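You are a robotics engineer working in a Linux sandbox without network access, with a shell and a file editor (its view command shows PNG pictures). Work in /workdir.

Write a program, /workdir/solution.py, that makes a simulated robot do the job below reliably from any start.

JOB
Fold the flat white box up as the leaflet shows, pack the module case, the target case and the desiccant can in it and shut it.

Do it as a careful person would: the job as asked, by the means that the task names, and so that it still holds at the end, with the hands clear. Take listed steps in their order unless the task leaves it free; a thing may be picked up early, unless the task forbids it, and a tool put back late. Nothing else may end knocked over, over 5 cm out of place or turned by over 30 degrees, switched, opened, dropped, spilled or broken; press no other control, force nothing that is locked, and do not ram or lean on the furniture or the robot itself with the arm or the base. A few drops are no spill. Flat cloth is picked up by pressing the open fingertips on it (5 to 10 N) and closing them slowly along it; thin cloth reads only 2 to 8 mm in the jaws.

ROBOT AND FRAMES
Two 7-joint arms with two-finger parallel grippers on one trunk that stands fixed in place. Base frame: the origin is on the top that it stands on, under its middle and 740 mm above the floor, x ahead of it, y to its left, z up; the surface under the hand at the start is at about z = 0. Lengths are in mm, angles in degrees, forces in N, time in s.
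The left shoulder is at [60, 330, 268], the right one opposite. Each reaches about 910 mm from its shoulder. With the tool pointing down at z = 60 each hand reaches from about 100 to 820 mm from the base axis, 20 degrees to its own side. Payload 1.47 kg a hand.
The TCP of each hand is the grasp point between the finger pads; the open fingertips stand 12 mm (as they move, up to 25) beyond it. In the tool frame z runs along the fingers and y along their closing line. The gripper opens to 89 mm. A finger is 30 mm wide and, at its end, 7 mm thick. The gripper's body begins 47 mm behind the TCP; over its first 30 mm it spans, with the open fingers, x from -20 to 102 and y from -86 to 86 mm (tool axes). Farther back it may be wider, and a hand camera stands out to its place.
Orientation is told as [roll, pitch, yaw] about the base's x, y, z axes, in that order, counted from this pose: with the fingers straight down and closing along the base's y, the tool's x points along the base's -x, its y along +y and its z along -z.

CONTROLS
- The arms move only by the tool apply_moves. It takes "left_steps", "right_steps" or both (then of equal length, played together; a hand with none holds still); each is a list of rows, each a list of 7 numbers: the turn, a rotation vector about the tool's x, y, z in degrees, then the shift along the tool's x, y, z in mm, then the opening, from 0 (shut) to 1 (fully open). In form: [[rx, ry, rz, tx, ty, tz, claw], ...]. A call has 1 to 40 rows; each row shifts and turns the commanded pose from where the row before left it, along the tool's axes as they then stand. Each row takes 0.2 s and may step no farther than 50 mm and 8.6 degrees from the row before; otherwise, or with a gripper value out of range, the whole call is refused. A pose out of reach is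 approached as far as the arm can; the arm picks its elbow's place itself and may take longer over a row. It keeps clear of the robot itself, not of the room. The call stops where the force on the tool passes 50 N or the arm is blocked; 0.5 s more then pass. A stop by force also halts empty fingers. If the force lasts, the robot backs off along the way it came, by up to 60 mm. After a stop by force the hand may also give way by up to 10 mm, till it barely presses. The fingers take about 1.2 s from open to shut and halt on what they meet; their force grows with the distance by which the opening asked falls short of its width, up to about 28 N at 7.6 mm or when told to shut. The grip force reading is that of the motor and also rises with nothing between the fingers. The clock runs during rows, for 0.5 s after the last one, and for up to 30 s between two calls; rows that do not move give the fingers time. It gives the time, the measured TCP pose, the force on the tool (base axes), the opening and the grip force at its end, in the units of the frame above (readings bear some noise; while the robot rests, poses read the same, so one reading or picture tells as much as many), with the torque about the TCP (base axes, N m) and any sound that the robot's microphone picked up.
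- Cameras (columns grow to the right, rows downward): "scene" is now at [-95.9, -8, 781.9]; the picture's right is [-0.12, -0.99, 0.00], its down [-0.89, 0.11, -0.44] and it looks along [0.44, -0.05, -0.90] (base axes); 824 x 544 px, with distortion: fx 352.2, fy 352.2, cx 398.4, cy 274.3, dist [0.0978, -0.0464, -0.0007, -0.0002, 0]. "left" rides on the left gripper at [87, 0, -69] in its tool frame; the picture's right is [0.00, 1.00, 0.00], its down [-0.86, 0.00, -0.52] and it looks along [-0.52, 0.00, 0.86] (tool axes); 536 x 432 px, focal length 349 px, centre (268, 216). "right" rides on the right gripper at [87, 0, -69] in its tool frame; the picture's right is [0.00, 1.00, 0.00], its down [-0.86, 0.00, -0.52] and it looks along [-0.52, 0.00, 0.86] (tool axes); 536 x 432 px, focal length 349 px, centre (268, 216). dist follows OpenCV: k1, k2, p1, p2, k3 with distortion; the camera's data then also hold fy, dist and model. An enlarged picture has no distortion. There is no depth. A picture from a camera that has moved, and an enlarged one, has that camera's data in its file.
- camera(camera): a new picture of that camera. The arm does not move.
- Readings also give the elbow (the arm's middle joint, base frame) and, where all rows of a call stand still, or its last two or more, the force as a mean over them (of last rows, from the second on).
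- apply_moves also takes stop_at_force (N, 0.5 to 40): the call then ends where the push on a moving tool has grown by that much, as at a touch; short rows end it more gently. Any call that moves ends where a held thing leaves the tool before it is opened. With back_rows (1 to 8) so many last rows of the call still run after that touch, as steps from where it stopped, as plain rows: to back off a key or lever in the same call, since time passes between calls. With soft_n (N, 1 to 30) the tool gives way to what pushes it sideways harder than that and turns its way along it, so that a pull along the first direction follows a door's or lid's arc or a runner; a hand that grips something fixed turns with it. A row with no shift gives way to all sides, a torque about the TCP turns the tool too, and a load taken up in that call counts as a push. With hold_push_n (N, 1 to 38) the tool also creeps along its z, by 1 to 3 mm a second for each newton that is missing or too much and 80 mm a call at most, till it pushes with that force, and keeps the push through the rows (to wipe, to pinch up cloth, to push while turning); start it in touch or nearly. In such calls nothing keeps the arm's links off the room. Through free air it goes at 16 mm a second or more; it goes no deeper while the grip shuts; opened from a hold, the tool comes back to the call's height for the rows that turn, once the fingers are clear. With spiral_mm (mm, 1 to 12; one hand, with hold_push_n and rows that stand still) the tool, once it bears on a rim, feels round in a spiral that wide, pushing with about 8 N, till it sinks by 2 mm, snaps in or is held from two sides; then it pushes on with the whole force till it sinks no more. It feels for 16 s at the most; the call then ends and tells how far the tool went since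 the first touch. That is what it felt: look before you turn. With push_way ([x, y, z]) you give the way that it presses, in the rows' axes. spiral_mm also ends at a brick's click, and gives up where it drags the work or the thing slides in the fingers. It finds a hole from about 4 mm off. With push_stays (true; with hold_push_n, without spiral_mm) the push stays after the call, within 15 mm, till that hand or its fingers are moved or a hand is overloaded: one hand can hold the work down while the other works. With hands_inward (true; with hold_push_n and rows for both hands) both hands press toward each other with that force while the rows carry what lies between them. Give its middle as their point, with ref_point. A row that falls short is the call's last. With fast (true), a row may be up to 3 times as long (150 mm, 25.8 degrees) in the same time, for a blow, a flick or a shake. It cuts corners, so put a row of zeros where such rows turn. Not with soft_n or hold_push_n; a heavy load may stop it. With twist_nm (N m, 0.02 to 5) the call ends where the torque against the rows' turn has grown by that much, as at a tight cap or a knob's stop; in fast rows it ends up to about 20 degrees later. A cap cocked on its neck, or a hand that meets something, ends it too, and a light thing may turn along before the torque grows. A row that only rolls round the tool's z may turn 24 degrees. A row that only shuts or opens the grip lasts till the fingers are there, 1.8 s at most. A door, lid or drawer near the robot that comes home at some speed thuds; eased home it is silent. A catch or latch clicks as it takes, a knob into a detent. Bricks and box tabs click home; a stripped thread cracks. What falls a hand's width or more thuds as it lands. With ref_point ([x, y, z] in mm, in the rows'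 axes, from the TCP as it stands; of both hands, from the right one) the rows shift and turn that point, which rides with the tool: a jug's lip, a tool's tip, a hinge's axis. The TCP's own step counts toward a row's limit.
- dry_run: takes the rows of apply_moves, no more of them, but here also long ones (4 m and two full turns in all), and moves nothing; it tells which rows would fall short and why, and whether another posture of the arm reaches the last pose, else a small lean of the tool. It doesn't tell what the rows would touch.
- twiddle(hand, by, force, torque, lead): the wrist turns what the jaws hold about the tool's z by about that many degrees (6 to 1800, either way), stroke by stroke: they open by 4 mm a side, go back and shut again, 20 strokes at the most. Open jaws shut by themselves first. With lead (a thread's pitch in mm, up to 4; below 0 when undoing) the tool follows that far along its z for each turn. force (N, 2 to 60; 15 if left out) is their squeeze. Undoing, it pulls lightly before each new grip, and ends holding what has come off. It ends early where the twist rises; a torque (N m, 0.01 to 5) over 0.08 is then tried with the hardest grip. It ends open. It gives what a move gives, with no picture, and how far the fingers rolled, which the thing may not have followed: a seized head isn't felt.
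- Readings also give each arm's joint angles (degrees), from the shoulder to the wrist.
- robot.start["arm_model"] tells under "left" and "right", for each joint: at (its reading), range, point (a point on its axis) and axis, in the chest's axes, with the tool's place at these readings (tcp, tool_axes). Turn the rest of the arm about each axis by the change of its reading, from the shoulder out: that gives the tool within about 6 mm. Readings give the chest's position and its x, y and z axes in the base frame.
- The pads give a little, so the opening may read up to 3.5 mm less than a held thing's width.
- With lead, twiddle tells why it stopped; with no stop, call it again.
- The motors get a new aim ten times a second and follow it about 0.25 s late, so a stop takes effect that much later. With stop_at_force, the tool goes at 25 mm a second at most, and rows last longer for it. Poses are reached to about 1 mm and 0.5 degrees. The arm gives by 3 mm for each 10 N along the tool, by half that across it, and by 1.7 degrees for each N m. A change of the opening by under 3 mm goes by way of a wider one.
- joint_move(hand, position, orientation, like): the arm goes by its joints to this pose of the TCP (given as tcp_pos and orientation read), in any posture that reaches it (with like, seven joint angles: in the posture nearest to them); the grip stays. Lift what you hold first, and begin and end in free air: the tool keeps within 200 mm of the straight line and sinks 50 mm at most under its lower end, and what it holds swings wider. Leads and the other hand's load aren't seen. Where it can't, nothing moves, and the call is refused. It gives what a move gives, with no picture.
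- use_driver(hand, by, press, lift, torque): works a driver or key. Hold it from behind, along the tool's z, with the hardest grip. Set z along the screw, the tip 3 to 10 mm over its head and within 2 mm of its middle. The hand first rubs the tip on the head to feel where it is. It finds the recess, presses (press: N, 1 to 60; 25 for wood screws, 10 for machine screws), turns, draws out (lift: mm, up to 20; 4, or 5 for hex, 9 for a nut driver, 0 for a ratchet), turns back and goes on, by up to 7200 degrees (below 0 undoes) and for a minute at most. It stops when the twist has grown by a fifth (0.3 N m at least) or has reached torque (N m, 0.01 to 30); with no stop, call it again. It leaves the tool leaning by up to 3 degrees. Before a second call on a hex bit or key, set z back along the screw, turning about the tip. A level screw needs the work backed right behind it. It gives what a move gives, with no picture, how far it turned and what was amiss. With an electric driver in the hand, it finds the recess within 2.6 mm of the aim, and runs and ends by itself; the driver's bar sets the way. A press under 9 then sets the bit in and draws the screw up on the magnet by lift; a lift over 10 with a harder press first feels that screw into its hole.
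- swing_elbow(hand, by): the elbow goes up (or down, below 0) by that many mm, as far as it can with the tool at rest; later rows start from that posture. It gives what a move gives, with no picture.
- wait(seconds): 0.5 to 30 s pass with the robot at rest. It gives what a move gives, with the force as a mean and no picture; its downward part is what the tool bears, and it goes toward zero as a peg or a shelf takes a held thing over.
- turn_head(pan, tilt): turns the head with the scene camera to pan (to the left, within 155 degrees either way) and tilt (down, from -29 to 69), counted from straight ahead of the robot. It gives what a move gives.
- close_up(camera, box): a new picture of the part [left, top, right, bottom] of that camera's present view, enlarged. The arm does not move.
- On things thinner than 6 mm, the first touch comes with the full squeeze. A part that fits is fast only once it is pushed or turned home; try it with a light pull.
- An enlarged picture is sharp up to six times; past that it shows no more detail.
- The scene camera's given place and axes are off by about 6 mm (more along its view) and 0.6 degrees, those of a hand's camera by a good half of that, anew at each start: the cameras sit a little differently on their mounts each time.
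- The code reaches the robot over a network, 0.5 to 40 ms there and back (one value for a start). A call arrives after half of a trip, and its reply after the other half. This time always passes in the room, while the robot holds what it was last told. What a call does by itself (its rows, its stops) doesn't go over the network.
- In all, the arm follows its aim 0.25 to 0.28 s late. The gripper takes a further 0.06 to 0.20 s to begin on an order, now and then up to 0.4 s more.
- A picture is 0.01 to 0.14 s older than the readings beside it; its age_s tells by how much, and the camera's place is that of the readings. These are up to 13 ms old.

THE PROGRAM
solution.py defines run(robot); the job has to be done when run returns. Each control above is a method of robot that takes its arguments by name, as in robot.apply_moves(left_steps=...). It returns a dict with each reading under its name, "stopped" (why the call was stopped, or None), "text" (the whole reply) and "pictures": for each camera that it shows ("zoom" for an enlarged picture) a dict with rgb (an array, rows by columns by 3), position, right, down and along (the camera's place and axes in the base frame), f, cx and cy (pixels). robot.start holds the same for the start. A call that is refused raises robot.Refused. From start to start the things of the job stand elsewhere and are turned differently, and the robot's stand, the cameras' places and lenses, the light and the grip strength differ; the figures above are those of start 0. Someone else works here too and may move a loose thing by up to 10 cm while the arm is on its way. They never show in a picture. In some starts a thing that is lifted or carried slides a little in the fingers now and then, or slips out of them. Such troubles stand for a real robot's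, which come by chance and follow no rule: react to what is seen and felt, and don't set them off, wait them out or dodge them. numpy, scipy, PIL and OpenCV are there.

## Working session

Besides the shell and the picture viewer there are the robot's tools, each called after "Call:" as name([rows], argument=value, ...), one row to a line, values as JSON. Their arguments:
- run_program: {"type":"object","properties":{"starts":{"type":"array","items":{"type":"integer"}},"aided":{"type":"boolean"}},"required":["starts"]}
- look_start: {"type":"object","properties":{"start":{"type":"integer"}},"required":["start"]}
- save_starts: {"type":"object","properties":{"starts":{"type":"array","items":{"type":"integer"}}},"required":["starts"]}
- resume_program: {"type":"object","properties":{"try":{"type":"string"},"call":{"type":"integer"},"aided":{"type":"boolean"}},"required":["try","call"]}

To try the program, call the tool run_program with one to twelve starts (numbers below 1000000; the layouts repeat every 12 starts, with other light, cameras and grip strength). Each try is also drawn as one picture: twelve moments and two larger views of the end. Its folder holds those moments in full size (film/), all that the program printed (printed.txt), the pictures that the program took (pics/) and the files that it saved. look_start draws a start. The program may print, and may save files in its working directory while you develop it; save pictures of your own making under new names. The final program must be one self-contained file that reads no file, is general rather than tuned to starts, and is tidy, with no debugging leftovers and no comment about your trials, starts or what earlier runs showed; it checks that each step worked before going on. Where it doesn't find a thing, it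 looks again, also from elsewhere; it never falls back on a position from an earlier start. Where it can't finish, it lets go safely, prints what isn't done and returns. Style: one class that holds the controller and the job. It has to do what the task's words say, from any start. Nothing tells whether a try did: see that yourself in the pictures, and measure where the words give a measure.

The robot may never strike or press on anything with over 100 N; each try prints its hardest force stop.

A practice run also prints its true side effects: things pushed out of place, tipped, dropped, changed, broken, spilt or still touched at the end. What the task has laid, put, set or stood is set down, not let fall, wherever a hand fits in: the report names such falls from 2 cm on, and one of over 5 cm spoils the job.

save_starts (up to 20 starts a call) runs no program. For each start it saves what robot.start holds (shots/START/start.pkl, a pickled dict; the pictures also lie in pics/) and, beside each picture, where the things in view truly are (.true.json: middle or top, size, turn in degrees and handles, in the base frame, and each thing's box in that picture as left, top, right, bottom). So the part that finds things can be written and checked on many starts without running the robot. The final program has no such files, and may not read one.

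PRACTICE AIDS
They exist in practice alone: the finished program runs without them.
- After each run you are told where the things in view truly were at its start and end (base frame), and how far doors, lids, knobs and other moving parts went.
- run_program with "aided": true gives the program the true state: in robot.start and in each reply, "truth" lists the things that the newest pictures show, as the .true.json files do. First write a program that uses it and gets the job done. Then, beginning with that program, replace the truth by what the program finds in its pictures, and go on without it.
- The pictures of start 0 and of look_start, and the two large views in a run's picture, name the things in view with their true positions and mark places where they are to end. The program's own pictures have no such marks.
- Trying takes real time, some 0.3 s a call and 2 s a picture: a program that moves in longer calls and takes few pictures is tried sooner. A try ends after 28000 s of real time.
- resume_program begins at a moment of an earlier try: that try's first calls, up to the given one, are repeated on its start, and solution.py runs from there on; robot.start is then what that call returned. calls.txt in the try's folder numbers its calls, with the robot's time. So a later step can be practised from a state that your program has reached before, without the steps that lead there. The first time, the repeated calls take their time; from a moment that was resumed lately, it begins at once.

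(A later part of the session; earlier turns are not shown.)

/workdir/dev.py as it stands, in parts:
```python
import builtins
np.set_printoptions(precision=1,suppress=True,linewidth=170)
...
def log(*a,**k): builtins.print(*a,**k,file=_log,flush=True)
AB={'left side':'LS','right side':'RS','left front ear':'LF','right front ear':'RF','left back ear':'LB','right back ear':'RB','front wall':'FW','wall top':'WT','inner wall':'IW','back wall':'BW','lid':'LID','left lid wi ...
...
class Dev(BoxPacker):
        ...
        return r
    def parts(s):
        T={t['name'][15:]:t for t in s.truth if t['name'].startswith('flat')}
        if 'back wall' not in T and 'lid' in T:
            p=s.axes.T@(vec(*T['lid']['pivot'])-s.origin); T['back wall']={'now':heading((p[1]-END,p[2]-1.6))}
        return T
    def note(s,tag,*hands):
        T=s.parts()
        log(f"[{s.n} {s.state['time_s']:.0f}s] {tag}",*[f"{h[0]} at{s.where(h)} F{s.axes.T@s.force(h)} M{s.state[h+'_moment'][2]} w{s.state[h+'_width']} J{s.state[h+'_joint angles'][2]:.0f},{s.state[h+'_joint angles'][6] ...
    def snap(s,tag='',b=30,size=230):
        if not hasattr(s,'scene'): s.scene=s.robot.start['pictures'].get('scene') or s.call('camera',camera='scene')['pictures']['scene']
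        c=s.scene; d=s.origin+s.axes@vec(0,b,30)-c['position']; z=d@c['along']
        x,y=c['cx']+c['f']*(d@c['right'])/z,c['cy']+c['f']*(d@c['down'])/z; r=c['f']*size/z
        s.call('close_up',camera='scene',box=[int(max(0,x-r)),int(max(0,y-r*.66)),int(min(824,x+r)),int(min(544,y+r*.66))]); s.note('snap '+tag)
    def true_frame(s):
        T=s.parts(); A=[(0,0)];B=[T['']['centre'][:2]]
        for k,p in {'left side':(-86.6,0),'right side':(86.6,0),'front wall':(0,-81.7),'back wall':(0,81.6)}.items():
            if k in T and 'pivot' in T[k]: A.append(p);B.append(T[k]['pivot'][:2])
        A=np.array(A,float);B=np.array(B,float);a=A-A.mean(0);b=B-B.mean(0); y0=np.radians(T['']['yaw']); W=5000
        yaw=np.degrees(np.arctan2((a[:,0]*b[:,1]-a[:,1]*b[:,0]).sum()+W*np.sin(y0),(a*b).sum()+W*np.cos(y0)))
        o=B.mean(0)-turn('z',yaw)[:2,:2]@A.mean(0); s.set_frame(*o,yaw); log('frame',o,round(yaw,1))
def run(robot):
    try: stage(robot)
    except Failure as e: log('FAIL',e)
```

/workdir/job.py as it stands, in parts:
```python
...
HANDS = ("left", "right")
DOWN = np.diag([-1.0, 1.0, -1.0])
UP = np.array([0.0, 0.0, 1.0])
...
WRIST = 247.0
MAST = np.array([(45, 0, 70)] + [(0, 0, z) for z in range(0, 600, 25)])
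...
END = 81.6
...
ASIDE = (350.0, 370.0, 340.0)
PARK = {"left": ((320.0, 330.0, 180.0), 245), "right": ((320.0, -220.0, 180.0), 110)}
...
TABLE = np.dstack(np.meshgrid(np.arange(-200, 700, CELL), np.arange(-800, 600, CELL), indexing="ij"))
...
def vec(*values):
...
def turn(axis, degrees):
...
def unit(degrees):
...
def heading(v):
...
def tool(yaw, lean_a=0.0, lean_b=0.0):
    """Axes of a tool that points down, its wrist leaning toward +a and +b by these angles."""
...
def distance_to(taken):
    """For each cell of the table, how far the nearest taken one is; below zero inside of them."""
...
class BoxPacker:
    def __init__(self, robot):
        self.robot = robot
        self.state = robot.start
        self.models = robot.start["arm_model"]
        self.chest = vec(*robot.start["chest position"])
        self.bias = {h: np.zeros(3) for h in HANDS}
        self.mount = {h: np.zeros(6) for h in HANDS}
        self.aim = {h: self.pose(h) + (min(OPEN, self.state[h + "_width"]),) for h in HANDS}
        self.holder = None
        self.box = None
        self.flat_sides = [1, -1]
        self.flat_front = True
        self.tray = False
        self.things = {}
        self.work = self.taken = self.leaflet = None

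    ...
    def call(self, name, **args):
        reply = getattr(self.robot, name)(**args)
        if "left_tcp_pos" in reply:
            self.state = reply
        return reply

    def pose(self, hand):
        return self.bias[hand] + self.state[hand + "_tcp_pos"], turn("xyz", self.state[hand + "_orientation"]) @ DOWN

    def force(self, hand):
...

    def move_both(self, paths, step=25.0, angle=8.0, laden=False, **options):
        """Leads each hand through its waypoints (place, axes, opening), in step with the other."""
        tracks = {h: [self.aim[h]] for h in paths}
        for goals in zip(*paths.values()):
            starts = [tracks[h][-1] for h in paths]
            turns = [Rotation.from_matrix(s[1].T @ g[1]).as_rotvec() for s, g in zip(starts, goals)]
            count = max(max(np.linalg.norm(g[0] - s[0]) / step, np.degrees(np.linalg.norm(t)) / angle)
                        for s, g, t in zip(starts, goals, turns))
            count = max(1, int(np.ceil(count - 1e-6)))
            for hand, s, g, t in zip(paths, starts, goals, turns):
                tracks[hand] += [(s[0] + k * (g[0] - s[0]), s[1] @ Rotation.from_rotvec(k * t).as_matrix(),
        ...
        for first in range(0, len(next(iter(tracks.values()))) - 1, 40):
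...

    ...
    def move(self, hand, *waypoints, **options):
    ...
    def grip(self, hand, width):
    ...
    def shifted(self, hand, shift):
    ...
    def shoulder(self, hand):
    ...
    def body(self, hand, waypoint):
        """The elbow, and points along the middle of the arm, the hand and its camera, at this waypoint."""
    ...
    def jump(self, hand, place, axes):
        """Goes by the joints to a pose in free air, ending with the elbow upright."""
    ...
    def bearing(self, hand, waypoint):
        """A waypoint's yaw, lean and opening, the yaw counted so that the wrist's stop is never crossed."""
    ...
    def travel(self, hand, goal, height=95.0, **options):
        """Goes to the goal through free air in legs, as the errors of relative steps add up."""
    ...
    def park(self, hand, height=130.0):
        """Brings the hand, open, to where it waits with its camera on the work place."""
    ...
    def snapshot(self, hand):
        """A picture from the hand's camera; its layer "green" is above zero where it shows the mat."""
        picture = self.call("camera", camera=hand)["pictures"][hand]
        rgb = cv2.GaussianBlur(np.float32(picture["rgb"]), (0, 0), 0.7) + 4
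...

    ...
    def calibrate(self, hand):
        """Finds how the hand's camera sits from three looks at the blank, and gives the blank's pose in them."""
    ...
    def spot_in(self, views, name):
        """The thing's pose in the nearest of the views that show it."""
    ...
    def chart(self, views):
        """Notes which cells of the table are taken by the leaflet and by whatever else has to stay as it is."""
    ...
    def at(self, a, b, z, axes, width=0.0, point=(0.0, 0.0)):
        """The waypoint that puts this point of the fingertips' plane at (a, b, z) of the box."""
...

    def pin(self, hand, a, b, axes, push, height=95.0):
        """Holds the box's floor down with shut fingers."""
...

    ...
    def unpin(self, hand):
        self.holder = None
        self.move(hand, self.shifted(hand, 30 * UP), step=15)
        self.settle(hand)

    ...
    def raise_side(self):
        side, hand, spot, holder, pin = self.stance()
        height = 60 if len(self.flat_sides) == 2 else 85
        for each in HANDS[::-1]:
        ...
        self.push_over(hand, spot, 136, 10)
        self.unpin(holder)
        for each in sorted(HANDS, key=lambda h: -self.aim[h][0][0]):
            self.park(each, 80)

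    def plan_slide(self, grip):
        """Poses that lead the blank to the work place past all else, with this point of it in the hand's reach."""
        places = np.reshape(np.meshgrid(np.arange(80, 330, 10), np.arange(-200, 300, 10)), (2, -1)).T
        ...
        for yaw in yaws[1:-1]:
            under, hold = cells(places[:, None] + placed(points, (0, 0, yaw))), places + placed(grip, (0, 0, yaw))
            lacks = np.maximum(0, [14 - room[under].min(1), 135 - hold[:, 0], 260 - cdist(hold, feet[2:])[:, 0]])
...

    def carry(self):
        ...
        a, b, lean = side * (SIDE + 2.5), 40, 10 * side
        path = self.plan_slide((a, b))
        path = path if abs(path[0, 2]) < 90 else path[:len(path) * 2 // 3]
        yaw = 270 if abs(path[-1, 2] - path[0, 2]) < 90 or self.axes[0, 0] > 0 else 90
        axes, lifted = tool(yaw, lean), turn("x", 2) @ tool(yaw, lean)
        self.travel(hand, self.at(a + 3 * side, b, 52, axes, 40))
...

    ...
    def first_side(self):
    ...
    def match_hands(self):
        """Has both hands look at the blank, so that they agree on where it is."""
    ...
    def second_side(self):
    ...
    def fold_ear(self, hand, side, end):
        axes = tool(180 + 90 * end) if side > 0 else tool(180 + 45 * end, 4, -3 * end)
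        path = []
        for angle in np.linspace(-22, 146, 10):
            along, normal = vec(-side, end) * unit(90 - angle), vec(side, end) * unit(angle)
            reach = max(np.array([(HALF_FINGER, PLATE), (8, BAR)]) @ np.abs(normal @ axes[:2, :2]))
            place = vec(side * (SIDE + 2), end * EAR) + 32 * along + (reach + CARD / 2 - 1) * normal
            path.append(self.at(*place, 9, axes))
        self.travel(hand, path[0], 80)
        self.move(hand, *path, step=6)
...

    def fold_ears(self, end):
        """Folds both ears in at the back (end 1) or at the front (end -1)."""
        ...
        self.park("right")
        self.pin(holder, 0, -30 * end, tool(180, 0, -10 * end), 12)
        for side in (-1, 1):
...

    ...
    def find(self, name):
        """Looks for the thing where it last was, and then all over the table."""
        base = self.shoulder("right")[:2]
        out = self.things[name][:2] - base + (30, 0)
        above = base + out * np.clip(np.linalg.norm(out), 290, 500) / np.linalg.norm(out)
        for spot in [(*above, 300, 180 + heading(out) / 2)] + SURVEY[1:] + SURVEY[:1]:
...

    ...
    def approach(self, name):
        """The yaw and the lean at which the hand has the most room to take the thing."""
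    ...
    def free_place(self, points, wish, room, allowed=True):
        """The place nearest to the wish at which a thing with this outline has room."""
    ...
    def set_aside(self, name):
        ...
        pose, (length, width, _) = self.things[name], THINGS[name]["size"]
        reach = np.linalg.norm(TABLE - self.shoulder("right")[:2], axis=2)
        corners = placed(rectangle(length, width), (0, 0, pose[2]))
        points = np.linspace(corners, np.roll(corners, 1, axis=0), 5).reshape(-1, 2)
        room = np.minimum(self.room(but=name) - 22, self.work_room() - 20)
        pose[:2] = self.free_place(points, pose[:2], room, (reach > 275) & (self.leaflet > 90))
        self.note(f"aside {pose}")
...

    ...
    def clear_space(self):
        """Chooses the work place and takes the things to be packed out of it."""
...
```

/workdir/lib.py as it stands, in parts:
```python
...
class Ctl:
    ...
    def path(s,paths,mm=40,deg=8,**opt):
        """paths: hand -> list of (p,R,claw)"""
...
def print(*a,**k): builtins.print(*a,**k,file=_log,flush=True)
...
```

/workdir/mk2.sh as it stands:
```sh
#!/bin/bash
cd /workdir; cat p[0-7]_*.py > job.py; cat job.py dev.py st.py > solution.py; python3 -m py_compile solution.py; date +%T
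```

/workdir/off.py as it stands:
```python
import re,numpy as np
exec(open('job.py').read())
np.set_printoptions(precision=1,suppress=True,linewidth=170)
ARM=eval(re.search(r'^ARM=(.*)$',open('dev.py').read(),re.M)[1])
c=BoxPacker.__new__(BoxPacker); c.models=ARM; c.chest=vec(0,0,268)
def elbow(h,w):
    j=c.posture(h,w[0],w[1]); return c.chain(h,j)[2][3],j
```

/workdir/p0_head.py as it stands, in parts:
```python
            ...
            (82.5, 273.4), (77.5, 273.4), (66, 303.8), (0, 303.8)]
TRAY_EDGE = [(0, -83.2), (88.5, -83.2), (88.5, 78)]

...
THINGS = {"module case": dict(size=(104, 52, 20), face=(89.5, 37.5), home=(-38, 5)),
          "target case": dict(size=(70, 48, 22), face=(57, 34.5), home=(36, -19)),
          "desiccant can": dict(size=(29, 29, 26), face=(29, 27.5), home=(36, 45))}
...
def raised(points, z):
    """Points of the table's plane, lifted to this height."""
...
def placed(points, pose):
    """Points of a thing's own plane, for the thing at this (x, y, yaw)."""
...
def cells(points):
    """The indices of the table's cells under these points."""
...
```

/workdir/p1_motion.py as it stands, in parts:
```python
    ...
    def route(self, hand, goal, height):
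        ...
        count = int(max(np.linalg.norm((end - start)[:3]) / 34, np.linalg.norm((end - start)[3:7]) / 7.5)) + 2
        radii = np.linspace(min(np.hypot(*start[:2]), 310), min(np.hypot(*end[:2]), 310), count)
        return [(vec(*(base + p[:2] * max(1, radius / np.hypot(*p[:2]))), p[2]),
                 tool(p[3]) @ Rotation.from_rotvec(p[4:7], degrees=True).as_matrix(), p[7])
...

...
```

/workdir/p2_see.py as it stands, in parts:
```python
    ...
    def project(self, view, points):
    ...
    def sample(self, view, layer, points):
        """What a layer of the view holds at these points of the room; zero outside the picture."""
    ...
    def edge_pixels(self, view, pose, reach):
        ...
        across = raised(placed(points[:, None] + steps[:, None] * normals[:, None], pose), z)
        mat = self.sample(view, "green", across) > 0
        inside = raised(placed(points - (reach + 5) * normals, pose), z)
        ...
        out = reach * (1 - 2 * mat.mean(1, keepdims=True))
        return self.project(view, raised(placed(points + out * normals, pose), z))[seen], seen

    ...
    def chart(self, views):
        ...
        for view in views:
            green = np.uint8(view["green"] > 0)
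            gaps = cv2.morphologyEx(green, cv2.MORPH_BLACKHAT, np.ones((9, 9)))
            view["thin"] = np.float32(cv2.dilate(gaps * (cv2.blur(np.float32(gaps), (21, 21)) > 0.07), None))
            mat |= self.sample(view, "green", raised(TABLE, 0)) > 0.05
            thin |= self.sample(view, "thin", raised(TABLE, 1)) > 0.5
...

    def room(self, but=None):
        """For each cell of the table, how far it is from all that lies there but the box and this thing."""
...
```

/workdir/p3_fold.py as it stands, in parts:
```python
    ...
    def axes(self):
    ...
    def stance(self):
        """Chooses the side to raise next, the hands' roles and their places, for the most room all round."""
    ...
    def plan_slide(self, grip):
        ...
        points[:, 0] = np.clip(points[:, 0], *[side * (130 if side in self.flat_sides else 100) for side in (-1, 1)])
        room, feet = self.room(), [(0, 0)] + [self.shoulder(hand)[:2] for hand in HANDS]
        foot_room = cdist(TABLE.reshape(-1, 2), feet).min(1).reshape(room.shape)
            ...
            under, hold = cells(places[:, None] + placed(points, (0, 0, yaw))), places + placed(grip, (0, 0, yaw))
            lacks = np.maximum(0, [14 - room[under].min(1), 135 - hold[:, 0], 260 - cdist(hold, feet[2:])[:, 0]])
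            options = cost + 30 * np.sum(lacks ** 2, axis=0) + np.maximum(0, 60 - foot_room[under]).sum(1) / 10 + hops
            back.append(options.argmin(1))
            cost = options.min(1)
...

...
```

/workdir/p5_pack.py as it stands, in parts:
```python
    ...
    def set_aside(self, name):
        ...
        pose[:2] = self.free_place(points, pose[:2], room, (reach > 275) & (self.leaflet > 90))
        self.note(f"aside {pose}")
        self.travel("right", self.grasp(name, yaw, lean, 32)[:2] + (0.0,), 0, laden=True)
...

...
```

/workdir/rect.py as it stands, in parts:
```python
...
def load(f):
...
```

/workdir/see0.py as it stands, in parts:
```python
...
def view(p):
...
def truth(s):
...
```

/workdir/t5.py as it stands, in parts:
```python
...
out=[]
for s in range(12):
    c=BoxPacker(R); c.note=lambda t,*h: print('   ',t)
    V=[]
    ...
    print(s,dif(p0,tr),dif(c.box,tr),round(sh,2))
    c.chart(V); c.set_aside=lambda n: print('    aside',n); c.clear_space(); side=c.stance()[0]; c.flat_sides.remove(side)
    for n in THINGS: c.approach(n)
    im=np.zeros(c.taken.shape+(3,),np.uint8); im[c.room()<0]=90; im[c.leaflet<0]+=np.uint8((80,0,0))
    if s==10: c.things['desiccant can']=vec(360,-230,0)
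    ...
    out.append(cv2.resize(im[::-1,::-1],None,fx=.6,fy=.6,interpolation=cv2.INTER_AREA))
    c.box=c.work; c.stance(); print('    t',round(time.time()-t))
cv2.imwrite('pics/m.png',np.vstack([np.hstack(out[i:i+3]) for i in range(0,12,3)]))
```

View /workdir/pics/m.png

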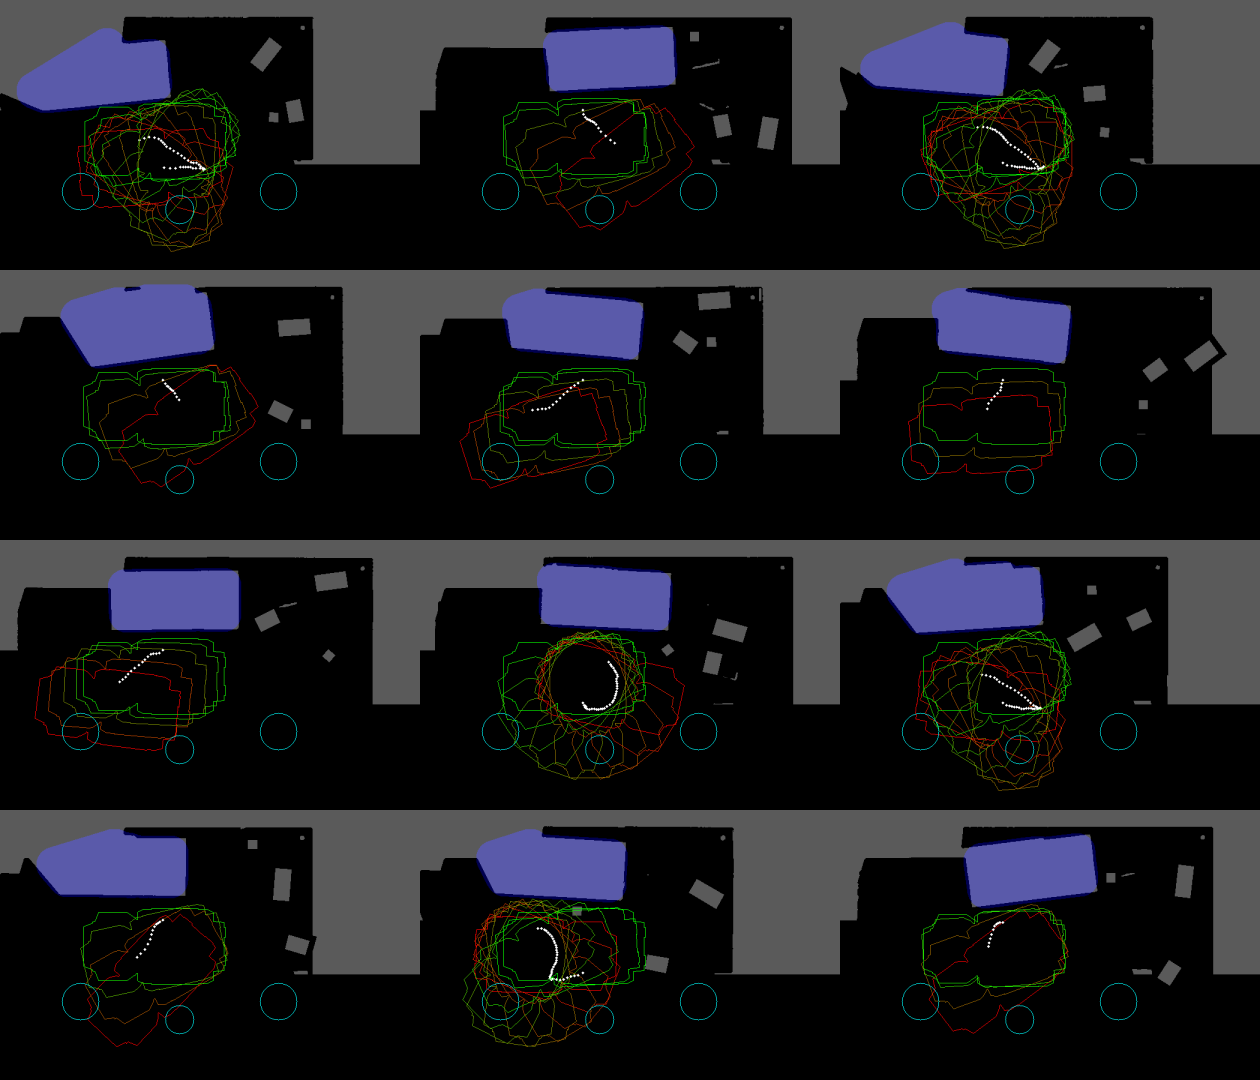

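```bash
cd /workdir && python3 - <<'E'
s=open('p2_see.py').read()
a=s.index('        mat = self.sample(view, "green", across) > 0'); b=s.index('        return self.project(view, raised(placed(points + out')
s=s[:a]+'''        light = self.sample(view, "light", across)
        inside, outside = (self.sample(view, "green", raised(placed(points + out * normals, pose), z)) > 0
                           for out in (-reach, reach + 3))
        seen = outside & ~inside & (light[:, 0] > 1.25 * light[:, -1])
        drop = light[:, :-2] - light[:, 2:]
        weights = np.maximum(drop - 0.6 * drop.max(1, keepdims=True), 1e-9)
        out = (weights @ steps[1:-1] / weights.sum(1))[:, None]
'''+s[b:]
a=s.index('            green = np.uint8(view["green"] > 0)'); b=s.index('            mat |= self')
s=s[:a]+'''            dark = view["light"] < 0.72 * cv2.morphologyEx(view["light"], cv2.MORPH_CLOSE, np.ones((9, 9)))
            amid_mat = cv2.blur(np.float32(view["green"] > 0), (21, 21)) > 0.7
            view["thin"] = cv2.dilate(np.float32(dark & amid_mat), None)
'''+s[b:]
open('p2_see.py','w').write(s)
s=open('p3_fold.py').read()
a=s.index('            lacks = np.maximum'); b=s.index('            back.append')
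s=s[:a]+'''            off_mast, _, off_base = cdist(feet, hold)
            lacks = [14 - room[under].min(1), 140 - off_mast, 110 - hold[:, 0], 260 - off_base]
            overlap = np.maximum(0, 55 - foot_room[cells(places[:, None] + placed(sheet, (0, 0, yaw)))]).sum(1)
            options = cost + 30 * np.sum(np.maximum(0, lacks) ** 2, axis=0) + FW * overlap + hops
'''+s[b:]
s=s.replace("        room, feet = self.room()","        sheet = np.reshape(np.meshgrid(np.arange(-100, 101, 25), np.arange(-150, 301, 25)), (2, -1)).T\n        room, feet = self.room()")
open('p3_fold.py','w').write(s)
s=open('p0_head.py').read().replace("(88.5, -83.2), (88.5, 78)","(85.5, -83.2), (85.5, 78)"); open('p0_head.py','w').write(s)
s=open('t5.py').read().replace("for s in range(12):","import off\nfor s,off.FW in [(s,w) for w in (0,10) for s in (0,2,7,8,10,9)]:").replace("side=c.stance()[0]","side=1 if c.axes[0,0]>0 else -1").replace("    for n in THINGS: c.approach(n)\n","").replace("    c.box=c.work; c.stance(); print('    t',round(time.time()-t))\n","").replace("print('   ',t)","0")
open('t6.py','w').write(s)
E
./mk2.sh; rm pics/m.png; python3 t6.py | head -9
```

```text
17:43:58
0 [-3.4   1.89  0.07] [-0.59 -1.81  0.09] 0.84
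2 [-8.06  2.94  0.75] [ 1.01 -0.03 -0.18] 0.94
7 [ 5.1  -0.91  0.56] [-0.4  -0.91  0.1 ] 1.0
8 [ 4.37  0.07 -2.02] [ 0.16 -1.23  0.21] 0.85
    aside module case
10 [-2.18 -2.39  0.42] [ 0.56 -1.65 -0.22] 0.83
    aside target case
    aside desiccant can
9 [3.21 2.09 1.15] [-0.49  0.81 -0.1 ] 0.69
```

View /workdir/pics/m.png

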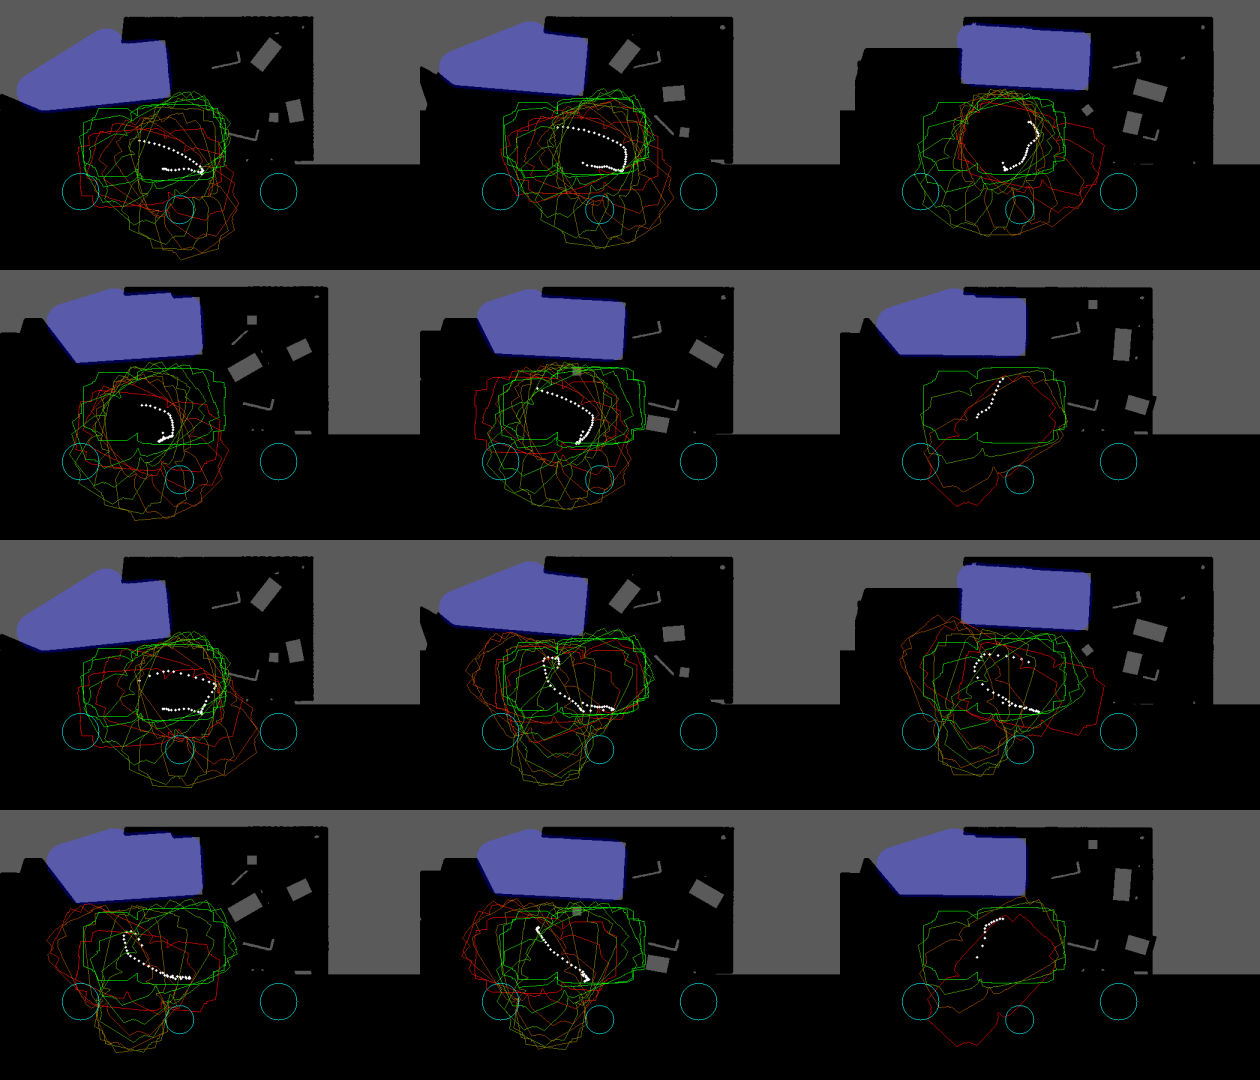

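```bash
cd /workdir
python3 - <<'E'
s=open('p3_fold.py').read()
s=s.replace("30 * np.sum(np.maximum(0, lacks) ** 2, axis=0) + FW * overlap","100 * np.sum(np.maximum(0, lacks) ** 2, axis=0) + 10 * overlap")
s=s.replace('''        path = path if abs(path[0, 2]) < 90 else path[:len(path) * 2 // 3]
        yaw = 270 if abs(path[-1, 2] - path[0, 2]) < 90 or self.axes[0, 0] > 0 else 90
''','''        path, yaw = (path, 270) if path[0, 2] < 110 else (path[path[:, 2] > 15], 90)
''')
open('p3_fold.py','w').write(s)
E
./mk2.sh
cat > mock.py <<'E'
from off import *
from see0 import truth
import pickle,sys,inspect
class Fake:
    class Refused(Exception): pass
    def __init__(s):
        s.p={'left':(vec(387,61,341),tool(0)),'right':(vec(467,-461,327),tool(0))}; s.w={h:89 for h in HANDS}; s.start=s.rep(); s.start.update({'arm_model':ARM,'chest position':[0,0,268]}); s.worst={}; s.t=0; s.n=0; s.B={}
    def rep(s):
        r=dict(stopped=None,text='heard: click')
        for h in HANDS: r.update({h+'_tcp_pos':list(s.p[h][0]),h+'_orientation':Rotation.from_matrix(s.p[h][1]@DOWN).as_euler('xyz',degrees=True),h+'_width':s.w[h],h+'_force':[0,0,30]})
        return r
    def apply_moves(s,left_steps=None,right_steps=None,**k):
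        S={h:r for h,r in zip(HANDS,(left_steps,right_steps)) if r}; s.n+=1; s.t+=.5
        where='/'.join([f.function for f in inspect.stack(0)[1:] if f.function not in('call','move','move_both','travel','<module>','attempt','<lambda>','run')][:2][::-1])
        for i in range(len(next(iter(S.values())))):
            s.t+=.2
            for h in S:
                r=vec(*S[h][i]); p,A=s.p[h]; assert np.linalg.norm(r[:3])<8.6 and np.linalg.norm(r[3:6])<50
                s.p[h]=(p+A@r[3:6],A@Rotation.from_rotvec(r[:3],degrees=True).as_matrix()); s.w[h]=r[6]*89
            if s.c.leaflet is None: continue
            for h in HANDS:
                if h in s.B and np.abs(s.B[h][0]-s.p[h][0]).max()+200*np.abs(s.B[h][1]-s.p[h][1]).max()<12: continue
                p,A=s.p[h]; w=(p,A,0); e,b=s.c.body(h,w); s.B[h]=(p,A,b); wr=p-WRIST*A[:,2]-s.c.shoulder(h); W=s.w[h]/2
                pts=p+np.array([(102,0,-62),(-55,0,-100)]+[(x,y*q,z) for q in(1,-1) for x,y,z in((15,W+6,24),(-15,W+6,24),(0,W+13,16),(0,W+42,-50))])@A.T
                m=dict(elbow=420-e[1],r=np.hypot(*wr[:2])-232,mast=cdist(b,MAST).min()-80,stop=172-abs(s.c.bearing(h,w)[0]-heading(wr)-180),leaf=min(s.c.leaflet[cells(pts[:,:2])]+8+.5*pts[:,2]))
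                if len(s.B)==2: m['arms']=cdist(s.B['left'][2],s.B['right'][2]).min()-120
                for q,v in m.items():
                    key=(where,h[0],q)
                    if v<min(0,s.worst.get(key,(0,))[0]): s.worst[key]=(round(v),p.round())
        return s.rep()
    def wait(s,seconds): s.t+=seconds; return s.rep()
    def joint_move(s,hand,position,orientation,like): s.p[hand]=(vec(*position),turn('xyz',orientation)@DOWN); return s.rep()
class M(BoxPacker):
    def note(s,*a): pass
    def snapshot(s,h): return None
    def survey(s):
        for h,p,A in (("left", ASIDE, tool(PARK["left"][1])), ("right", (370, 150, 340), tool(180))): s.jump(h,vec(*p),A)
        V=[]
        for p in pickle.load(open(f'runs/051_start{s.k}/P.pkl','rb')):
            s.call=lambda *a,**k:{'pictures':{p['hand']:p}}; V.append(BoxPacker.snapshot(s,p['hand']))
        del s.call
        s.box,_=BoxPacker.fit_box(s,V[4:],truth(s.k)[0],True); s.things={n:s.spot_in(V[1:5],n) for n in THINGS}
        if s.k==3: s.things['desiccant can']=vec(185,-421,0)
        s.chart(V); s.calibrate('right')
    def search_box(s,v): return s.box
    def fit_box(s,v,p,calibrate=False): return s.box,1
    def check_in_place(s): pass
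    def expect(s,*a): pass
    def spot(s,v,n,*a): return BoxPacker.spot(s,v,n) if v else s.things[n].copy()
    def pinch(s,h,t,*a): s.grip(h,0); s.robot.w[h]=s.state[h+'_width']=t
    def touch_down(s,h,spot,out): s.move(h,spot(out,0))
    def attempt(s,f,tries=0): return f()
exec(open('mock_st.py').read())
for k in map(int,sys.argv[1:]):
    r=Fake(); c=r.c=M(r); c.k=k; stage(c)
    print(k,'calls',r.n,'t',round(r.t))
    for key,v in r.worst.items():
        if v[0]<-1: print('   ',*key,*v)
E
cat > mock_st.py <<'E'
def stage(c):
    c.survey(); c.clear_space(); c.first_side(); c.match_hands(); c.second_side(); c.fold_ears(1); c.fold_ears(-1)
E
(python3 mock.py 0 1 2 3 4 5 > m1.txt 2>&1 & python3 mock.py 6 7 8 9 10 11 > m2.txt 2>&1; wait); cat m1.txt m2.txt
```

```text
17:44:58
0 calls 184 t 375
    raise_side/pin l elbow -2 [102. 128.  71.]
    raise_side/park l elbow -23 [ 75. 129.  80.]
    bring_in/carry r r -18 [118. -79.  55.]
    fold_ears/fold_ear l elbow -21 [109. 116.  80.]
    fold_ears/fold_ear l arms -6 [279.  84.  33.]
    fold_ears/fold_ear r arms -6 [279. -52.  33.]
1 calls 165 t 335
    lift_panel/touch_down r mast -2 [105.  46.  24.]
    raise_side/lift_panel r mast -2 [105.  46.  25.]
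    fold_ears/fold_ear l elbow -8 [129. 116.  80.]
    fold_ears/fold_ear l arms -6 [299.  84.  33.]
    fold_ears/fold_ear r arms -6 [299. -52.  33.]
2 calls 182 t 366
    fold_ears/fold_ear l elbow -8 [129. 116.  80.]
    fold_ears/fold_ear l arms -6 [299.  84.  33.]
    fold_ears/fold_ear r arms -6 [299. -52.  33.]
3 calls 164 t 334
    lift_panel/touch_down r mast -2 [105.  46.  24.]
    raise_side/lift_panel r mast -2 [105.  46.  25.]
    fold_ears/fold_ear l elbow -8 [129. 116.  80.]
    fold_ears/fold_ear l arms -6 [299.  84.  33.]
    fold_ears/fold_ear r arms -6 [299. -52.  33.]
4 calls 169 t 339
    lift_panel/touch_down r mast -2 [105.  46.  24.]
    raise_side/lift_panel r mast -2 [105.  46.  25.]
    fold_ears/fold_ear l elbow -8 [129. 116.  80.]
    fold_ears/fold_ear l arms -6 [299.  84.  33.]
    fold_ears/fold_ear r arms -6 [299. -52.  33.]
5 calls 168 t 334
    lift_panel/touch_down r mast -2 [105.  46.  24.]
    raise_side/lift_panel r mast -2 [105.  46.  25.]
    fold_ears/fold_ear l elbow -8 [129. 116.  80.]
    fold_ears/fold_ear l arms -6 [299.  84.  33.]
    fold_ears/fold_ear r arms -6 [299. -52.  33.]
6 calls 167 t 336
    raise_side/pin l elbow -9 [ 92. 166.  71.]
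    raise_side/unpin l elbow -3 [ 65. 172.  59.]
    raise_side/park l elbow -28 [ 78. 168.  85.]
    lift_panel/touch_down r mast -2 [105.  46.  24.]
    raise_side/lift_panel r mast -2 [105.  46.  25.]
    fold_ears/fold_ear l elbow -8 [129. 116.  80.]
    fold_ears/fold_ear l arms -6 [299.  84.  33.]
    fold_ears/fold_ear r arms -6 [299. -52.  33.]
7 calls 176 t 357
    carry/feel r mast -2 [136. -25.  47.]
    fold_ears/fold_ear l elbow -8 [129. 116.  80.]
    fold_ears/fold_ear l arms -6 [299.  84.  33.]
    fold_ears/fold_ear r arms -6 [299. -52.  33.]
8 calls 197 t 395
    raise_side/park l elbow -12 [ 92. 119.  80.]
    fold_ears/fold_ear l elbow -8 [129. 116.  80.]
    fold_ears/fold_ear l arms -6 [299.  84.  33.]
    fold_ears/fold_ear r arms -6 [299. -52.  33.]
9 calls 161 t 322
    fold_ears/fold_ear l elbow -5 [133. 116.  80.]
    fold_ears/fold_ear l arms -6 [303.  84.  33.]
    fold_ears/fold_ear r arms -6 [303. -52.  33.]
10 calls 211 t 420
    clear_space/set_aside r leaf -36 [390. -50.  48.]
    fold_ears/fold_ear l elbow -5 [133. 116.  80.]
    fold_ears/fold_ear l arms -6 [303.  84.  33.]
    fold_ears/fold_ear r arms -6 [303. -52.  33.]
11 calls 159 t 318
    lift_panel/touch_down l mast -2 [101. -50.  24.]
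    raise_side/lift_panel l mast -2 [101. -50.  25.]
    fold_ears/fold_ear l arms -6 [295.  76.  33.]
    fold_ears/fold_ear r arms -6 [295. -60.  33.]
```

```bash
cd /workdir && python3 - <<'E'
s=open('p3_fold.py').read()
s=s.replace('''        self.unpin(holder)
        for each in sorted(HANDS, key=lambda h: -self.aim[h][0][0]):
            self.park(each, 80)
''','''        self.unpin(holder)
        for each in sorted(HANDS, key=lambda h: -self.aim[h][0][0]):
            if each == holder:
                self.move(each, self.at(0, pin[1] / 2, 45, pin[2]))
            self.park(each, 72)
''')
s=s.replace("self.shifted(hand, 30 * UP), step=15)","self.shifted(hand, 18 * UP), step=9)")
s=s.replace("height = 60 if len(self.flat_sides) == 2 else 85","height = 45 if len(self.flat_sides) == 2 else 75")
s=s.replace("def pin(self, hand, a, b, axes, push, height=95.0)","def pin(self, hand, a, b, axes, push, height=85.0)")
s=s.replace('''        axes = tool(180 + 90 * end) if side > 0 else tool(180 + 45 * end, 4, -3 * end)
        path = []
        for angle in np.linspace(-22, 146, 10):
''','''        path = []
        for angle, lean in np.linspace((-22, 9), (146, 0), 10):
            axes = tool(180 + 90 * end) if side > 0 else tool(180 + 45 * end, lean / 3, -lean * end)
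''')
s=s.replace("self.travel(hand, path[0], 80)","self.travel(hand, path[0], 73)")
s=s.replace("self.pin(holder, 0, -30 * end, tool(180, 0, -10 * end), 12)","self.pin(holder, 0, -40 * end, tool(180, 0, -12 * end), 12)")
s=s.replace("140 - off_mast, 110 - hold[:, 0], 260 - off_base","105 - off_mast, 85 - hold[:, 0], 250 - off_base").replace("self.plan_slide((a, b))","self.plan_slide((a + 4.7 * lean, b))").replace("def plan_slide(self, grip)","def plan_slide(self, wrist)").replace("placed(grip,","placed(wrist,").replace("with this point of it in the hand's reach","with room for the wrist over this point of it")
open('p3_fold.py','w').write(s)
s=open('p5_pack.py').read()
s=s.replace('''        reach = np.linalg.norm(TABLE - self.shoulder("right")[:2], axis=2)
''','''        base = self.shoulder("right")[:2]
        handy = (np.linalg.norm(TABLE - base, axis=2) > 275) & (self.leaflet > 90)
''').replace("self.free_place(points, pose[:2], room, (reach > 275) & (self.leaflet > 90))","self.free_place(points, base + 300 * unit(heading(pose[:2] - base)), room, handy)")
open('p5_pack.py','w').write(s)
s=open('dev.py').read()
s=s[:s.index("    def parts(s)")]+'''    def parts(s):
        T={t['name'][15:]:t for t in s.truth if t['name'].startswith('flat')}
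        if 'back wall' not in T and 'lid' in T and s.box is not None:
            p=s.axes.T@(vec(*T['lid']['pivot'])-vec(*s.box[:2],0)); T['back wall']={'now':heading((p[1]-END,p[2]-1.6))}
        return T
    def note(s,tag,*hands):
        T=s.parts()
        log(f"[{s.n} {s.state['time_s']:.0f}s] {tag}",*[f"{h[0]} at{s.where(h)} F{s.axes.T@s.force(h)} w{s.state[h+'_width']}" for h in hands if s.box is not None],*(['|',' '.join(f"{a}={T[k]['now']:.0f}" for k,a in AB.items() if k in T and abs(T[k]['now'])>1.5 and a in s.show),*[a+'?' for k,a in AB.items() if k not in T and a in s.show],*(([int(x) for x in T['']['centre']],T['']['yaw'],T['']['tilt']) if '' in T else ())] if T else []))
    def snap(s,tag='',b=30,size=230):
        if not hasattr(s,'scene'): s.scene=s.robot.start['pictures'].get('scene') or s.call('camera',camera='scene')['pictures']['scene']
        c=s.scene; d=vec(*s.box[:2],0)+s.axes@vec(0,b,30)-c['position']; z=d@c['along']
        x,y=c['cx']+c['f']*(d@c['right'])/z,c['cy']+c['f']*(d@c['down'])/z; r=c['f']*size/z
        s.call('close_up',camera='scene',box=[int(max(0,x-r)),int(max(0,y-r*.66)),int(min(824,x+r)),int(min(544,y+r*.66))]); s.note('snap '+tag)
    def attempt(s,step,*a,**k):
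        s.save(); s.note('STEP '+getattr(step,'__name__','')); return super().attempt(step,*a,**k)
    def save(s):
        d={k:v for k,v in s.__dict__.items() if k not in('robot','state','truth','scene','leaflet')}
        if s.leaflet is not None: d['leaflet']=s.leaflet<0
        open(f'state_{s.n}.z','wb').write(zlib.compress(pickle.dumps(d)))
    def load(s,text):
        s.__dict__.update(pickle.loads(zlib.decompress(base64.b64decode(text)))); s.leaflet=distance_to(s.leaflet); return s
def run(robot):
    c=Dev(robot)
    if 'STATE' in globals(): c.load(STATE)
    try: stage(c)
    except Failure as e: log('FAIL',e)
    except Exception: log(traceback.format_exc())
    c.save(); log('END',c.n)
'''
open('dev.py','w').write(s.replace("import builtins","import builtins,pickle,zlib,base64,traceback"))
E
cat > mk2.sh <<'E'
#!/bin/bash
# ./mk2.sh [runs/NNN_startK/state_N.z]  -> dev solution.py (with the saved controller state for a resume at call N)
cd /workdir; cat p[0-7]_*.py > job.py; cat job.py dev.py st.py > solution.py; [ -n "$1" ] && echo "STATE='$(base64 -w0 $1)'" >> solution.py; python3 -m py_compile solution.py; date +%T
E
cat > st.py <<'E'
def stage(c):
    for f in (c.survey,c.clear_space,c.first_side,c.match_hands,c.second_side,lambda:c.fold_ears(1),lambda:c.fold_ears(-1),c.locate): c.attempt(f,2)
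E
./mk2.sh; (python3 mock.py 0 6 > m1.txt 2>&1 & python3 mock.py 8 10 > m2.txt 2>&1; wait); cat m1.txt m2.txt
```

```text
17:48:26
0 calls 186 t 378
    first_side/raise_side l elbow -15 [138. 149.  69.]
    raise_side/park l elbow -14 [146. 150.  75.]
6 calls 169 t 336
    lift_panel/touch_down r mast -2 [105.  46.  24.]
    raise_side/lift_panel r mast -2 [105.  46.  25.]
    second_side/raise_side l arms -10 [246.  39.  68.]
8 calls 199 t 394
10 calls 210 t 414
    clear_space/set_aside r mast -3 [123. -29.  58.]
    set_aside/set_down r mast -5 [ 64. -54.  51.]
    set_down/feel r mast -11 [ 64. -54.  38.]
    locate/look_from r mast -49 [ 94. -19. 124.]
```

```bash
cd /workdir && python3 - <<'E'
s=open('p3_fold.py').read()
s=s.replace('''            if each == holder:
                self.move(each, self.at(0, pin[1] / 2, 45, pin[2]))
''','')
open('p3_fold.py','w').write(s)
s=open('p1_motion.py').read()
s=s.replace('''        radii = np.linspace(min(np.hypot(*start[:2]), 310), min(np.hypot(*end[:2]), 310), count)
''','''        bulge = abs(heading(end) - heading(start)) * np.sin(np.linspace(0, np.pi, count))
        radii = np.minimum(np.linspace(np.hypot(*start[:2]), np.hypot(*end[:2]), count) + bulge / 2, 300)
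''')
open('p1_motion.py','w').write(s)
s=open('p5_pack.py').read()
s=s.replace("& (self.leaflet > 90)","& (TABLE[..., 0] > 200) & (self.leaflet > 90)")
open('p5_pack.py','w').write(s)
E
./mk2.sh; (python3 mock.py 0 6 > m1.txt 2>&1 & python3 mock.py 8 10 > m2.txt 2>&1; wait); cat m1.txt m2.txt
```

```text
17:49:10
0 calls 184 t 378
    raise_side/park l elbow -15 [ 75. 129.  72.]
6 calls 167 t 339
    raise_side/park l elbow -19 [ 65. 172.  72.]
    lift_panel/touch_down r mast -2 [105.  46.  24.]
    raise_side/lift_panel r mast -2 [105.  46.  25.]
8 calls 197 t 397
    raise_side/park l elbow -3 [ 92. 119.  72.]
10 calls 211 t 424
    clear_space/set_aside r leaf -17 [371. -65.  48.]
```

```bash
cd /workdir && python3 - <<'E'
s=open('p3_fold.py').read()
s=s.replace("            self.park(each, 72)\n","            self.park(each, height if each == holder else 75)\n")
open('p3_fold.py','w').write(s)
s=open('p5_pack.py').read()
s=s.replace('''        pose[:2] = self.free_place(points, base + 300 * unit(heading(pose[:2] - base)), room, handy)
''','''        place = self.free_place(points, base + 300 * unit(heading(pose[:2] - base)), room, handy)
        swing = heading(place - base) - heading(pose[:2] - base)
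        self.things[name], yaw = vec(*place, pose[2] + swing), yaw + swing
''').replace('aside {pose}','aside {place}')
open('p5_pack.py','w').write(s)
E
./mk2.sh; (python3 mock.py 0 6 > m1.txt 2>&1 & python3 mock.py 10 > m2.txt 2>&1; wait); cat m1.txt m2.txt
```

```text
17:52:24
0 calls 184 t 378
6 calls 167 t 339
    lift_panel/touch_down r mast -2 [105.  46.  24.]
    raise_side/lift_panel r mast -2 [105.  46.  25.]
10 calls 208 t 416
```

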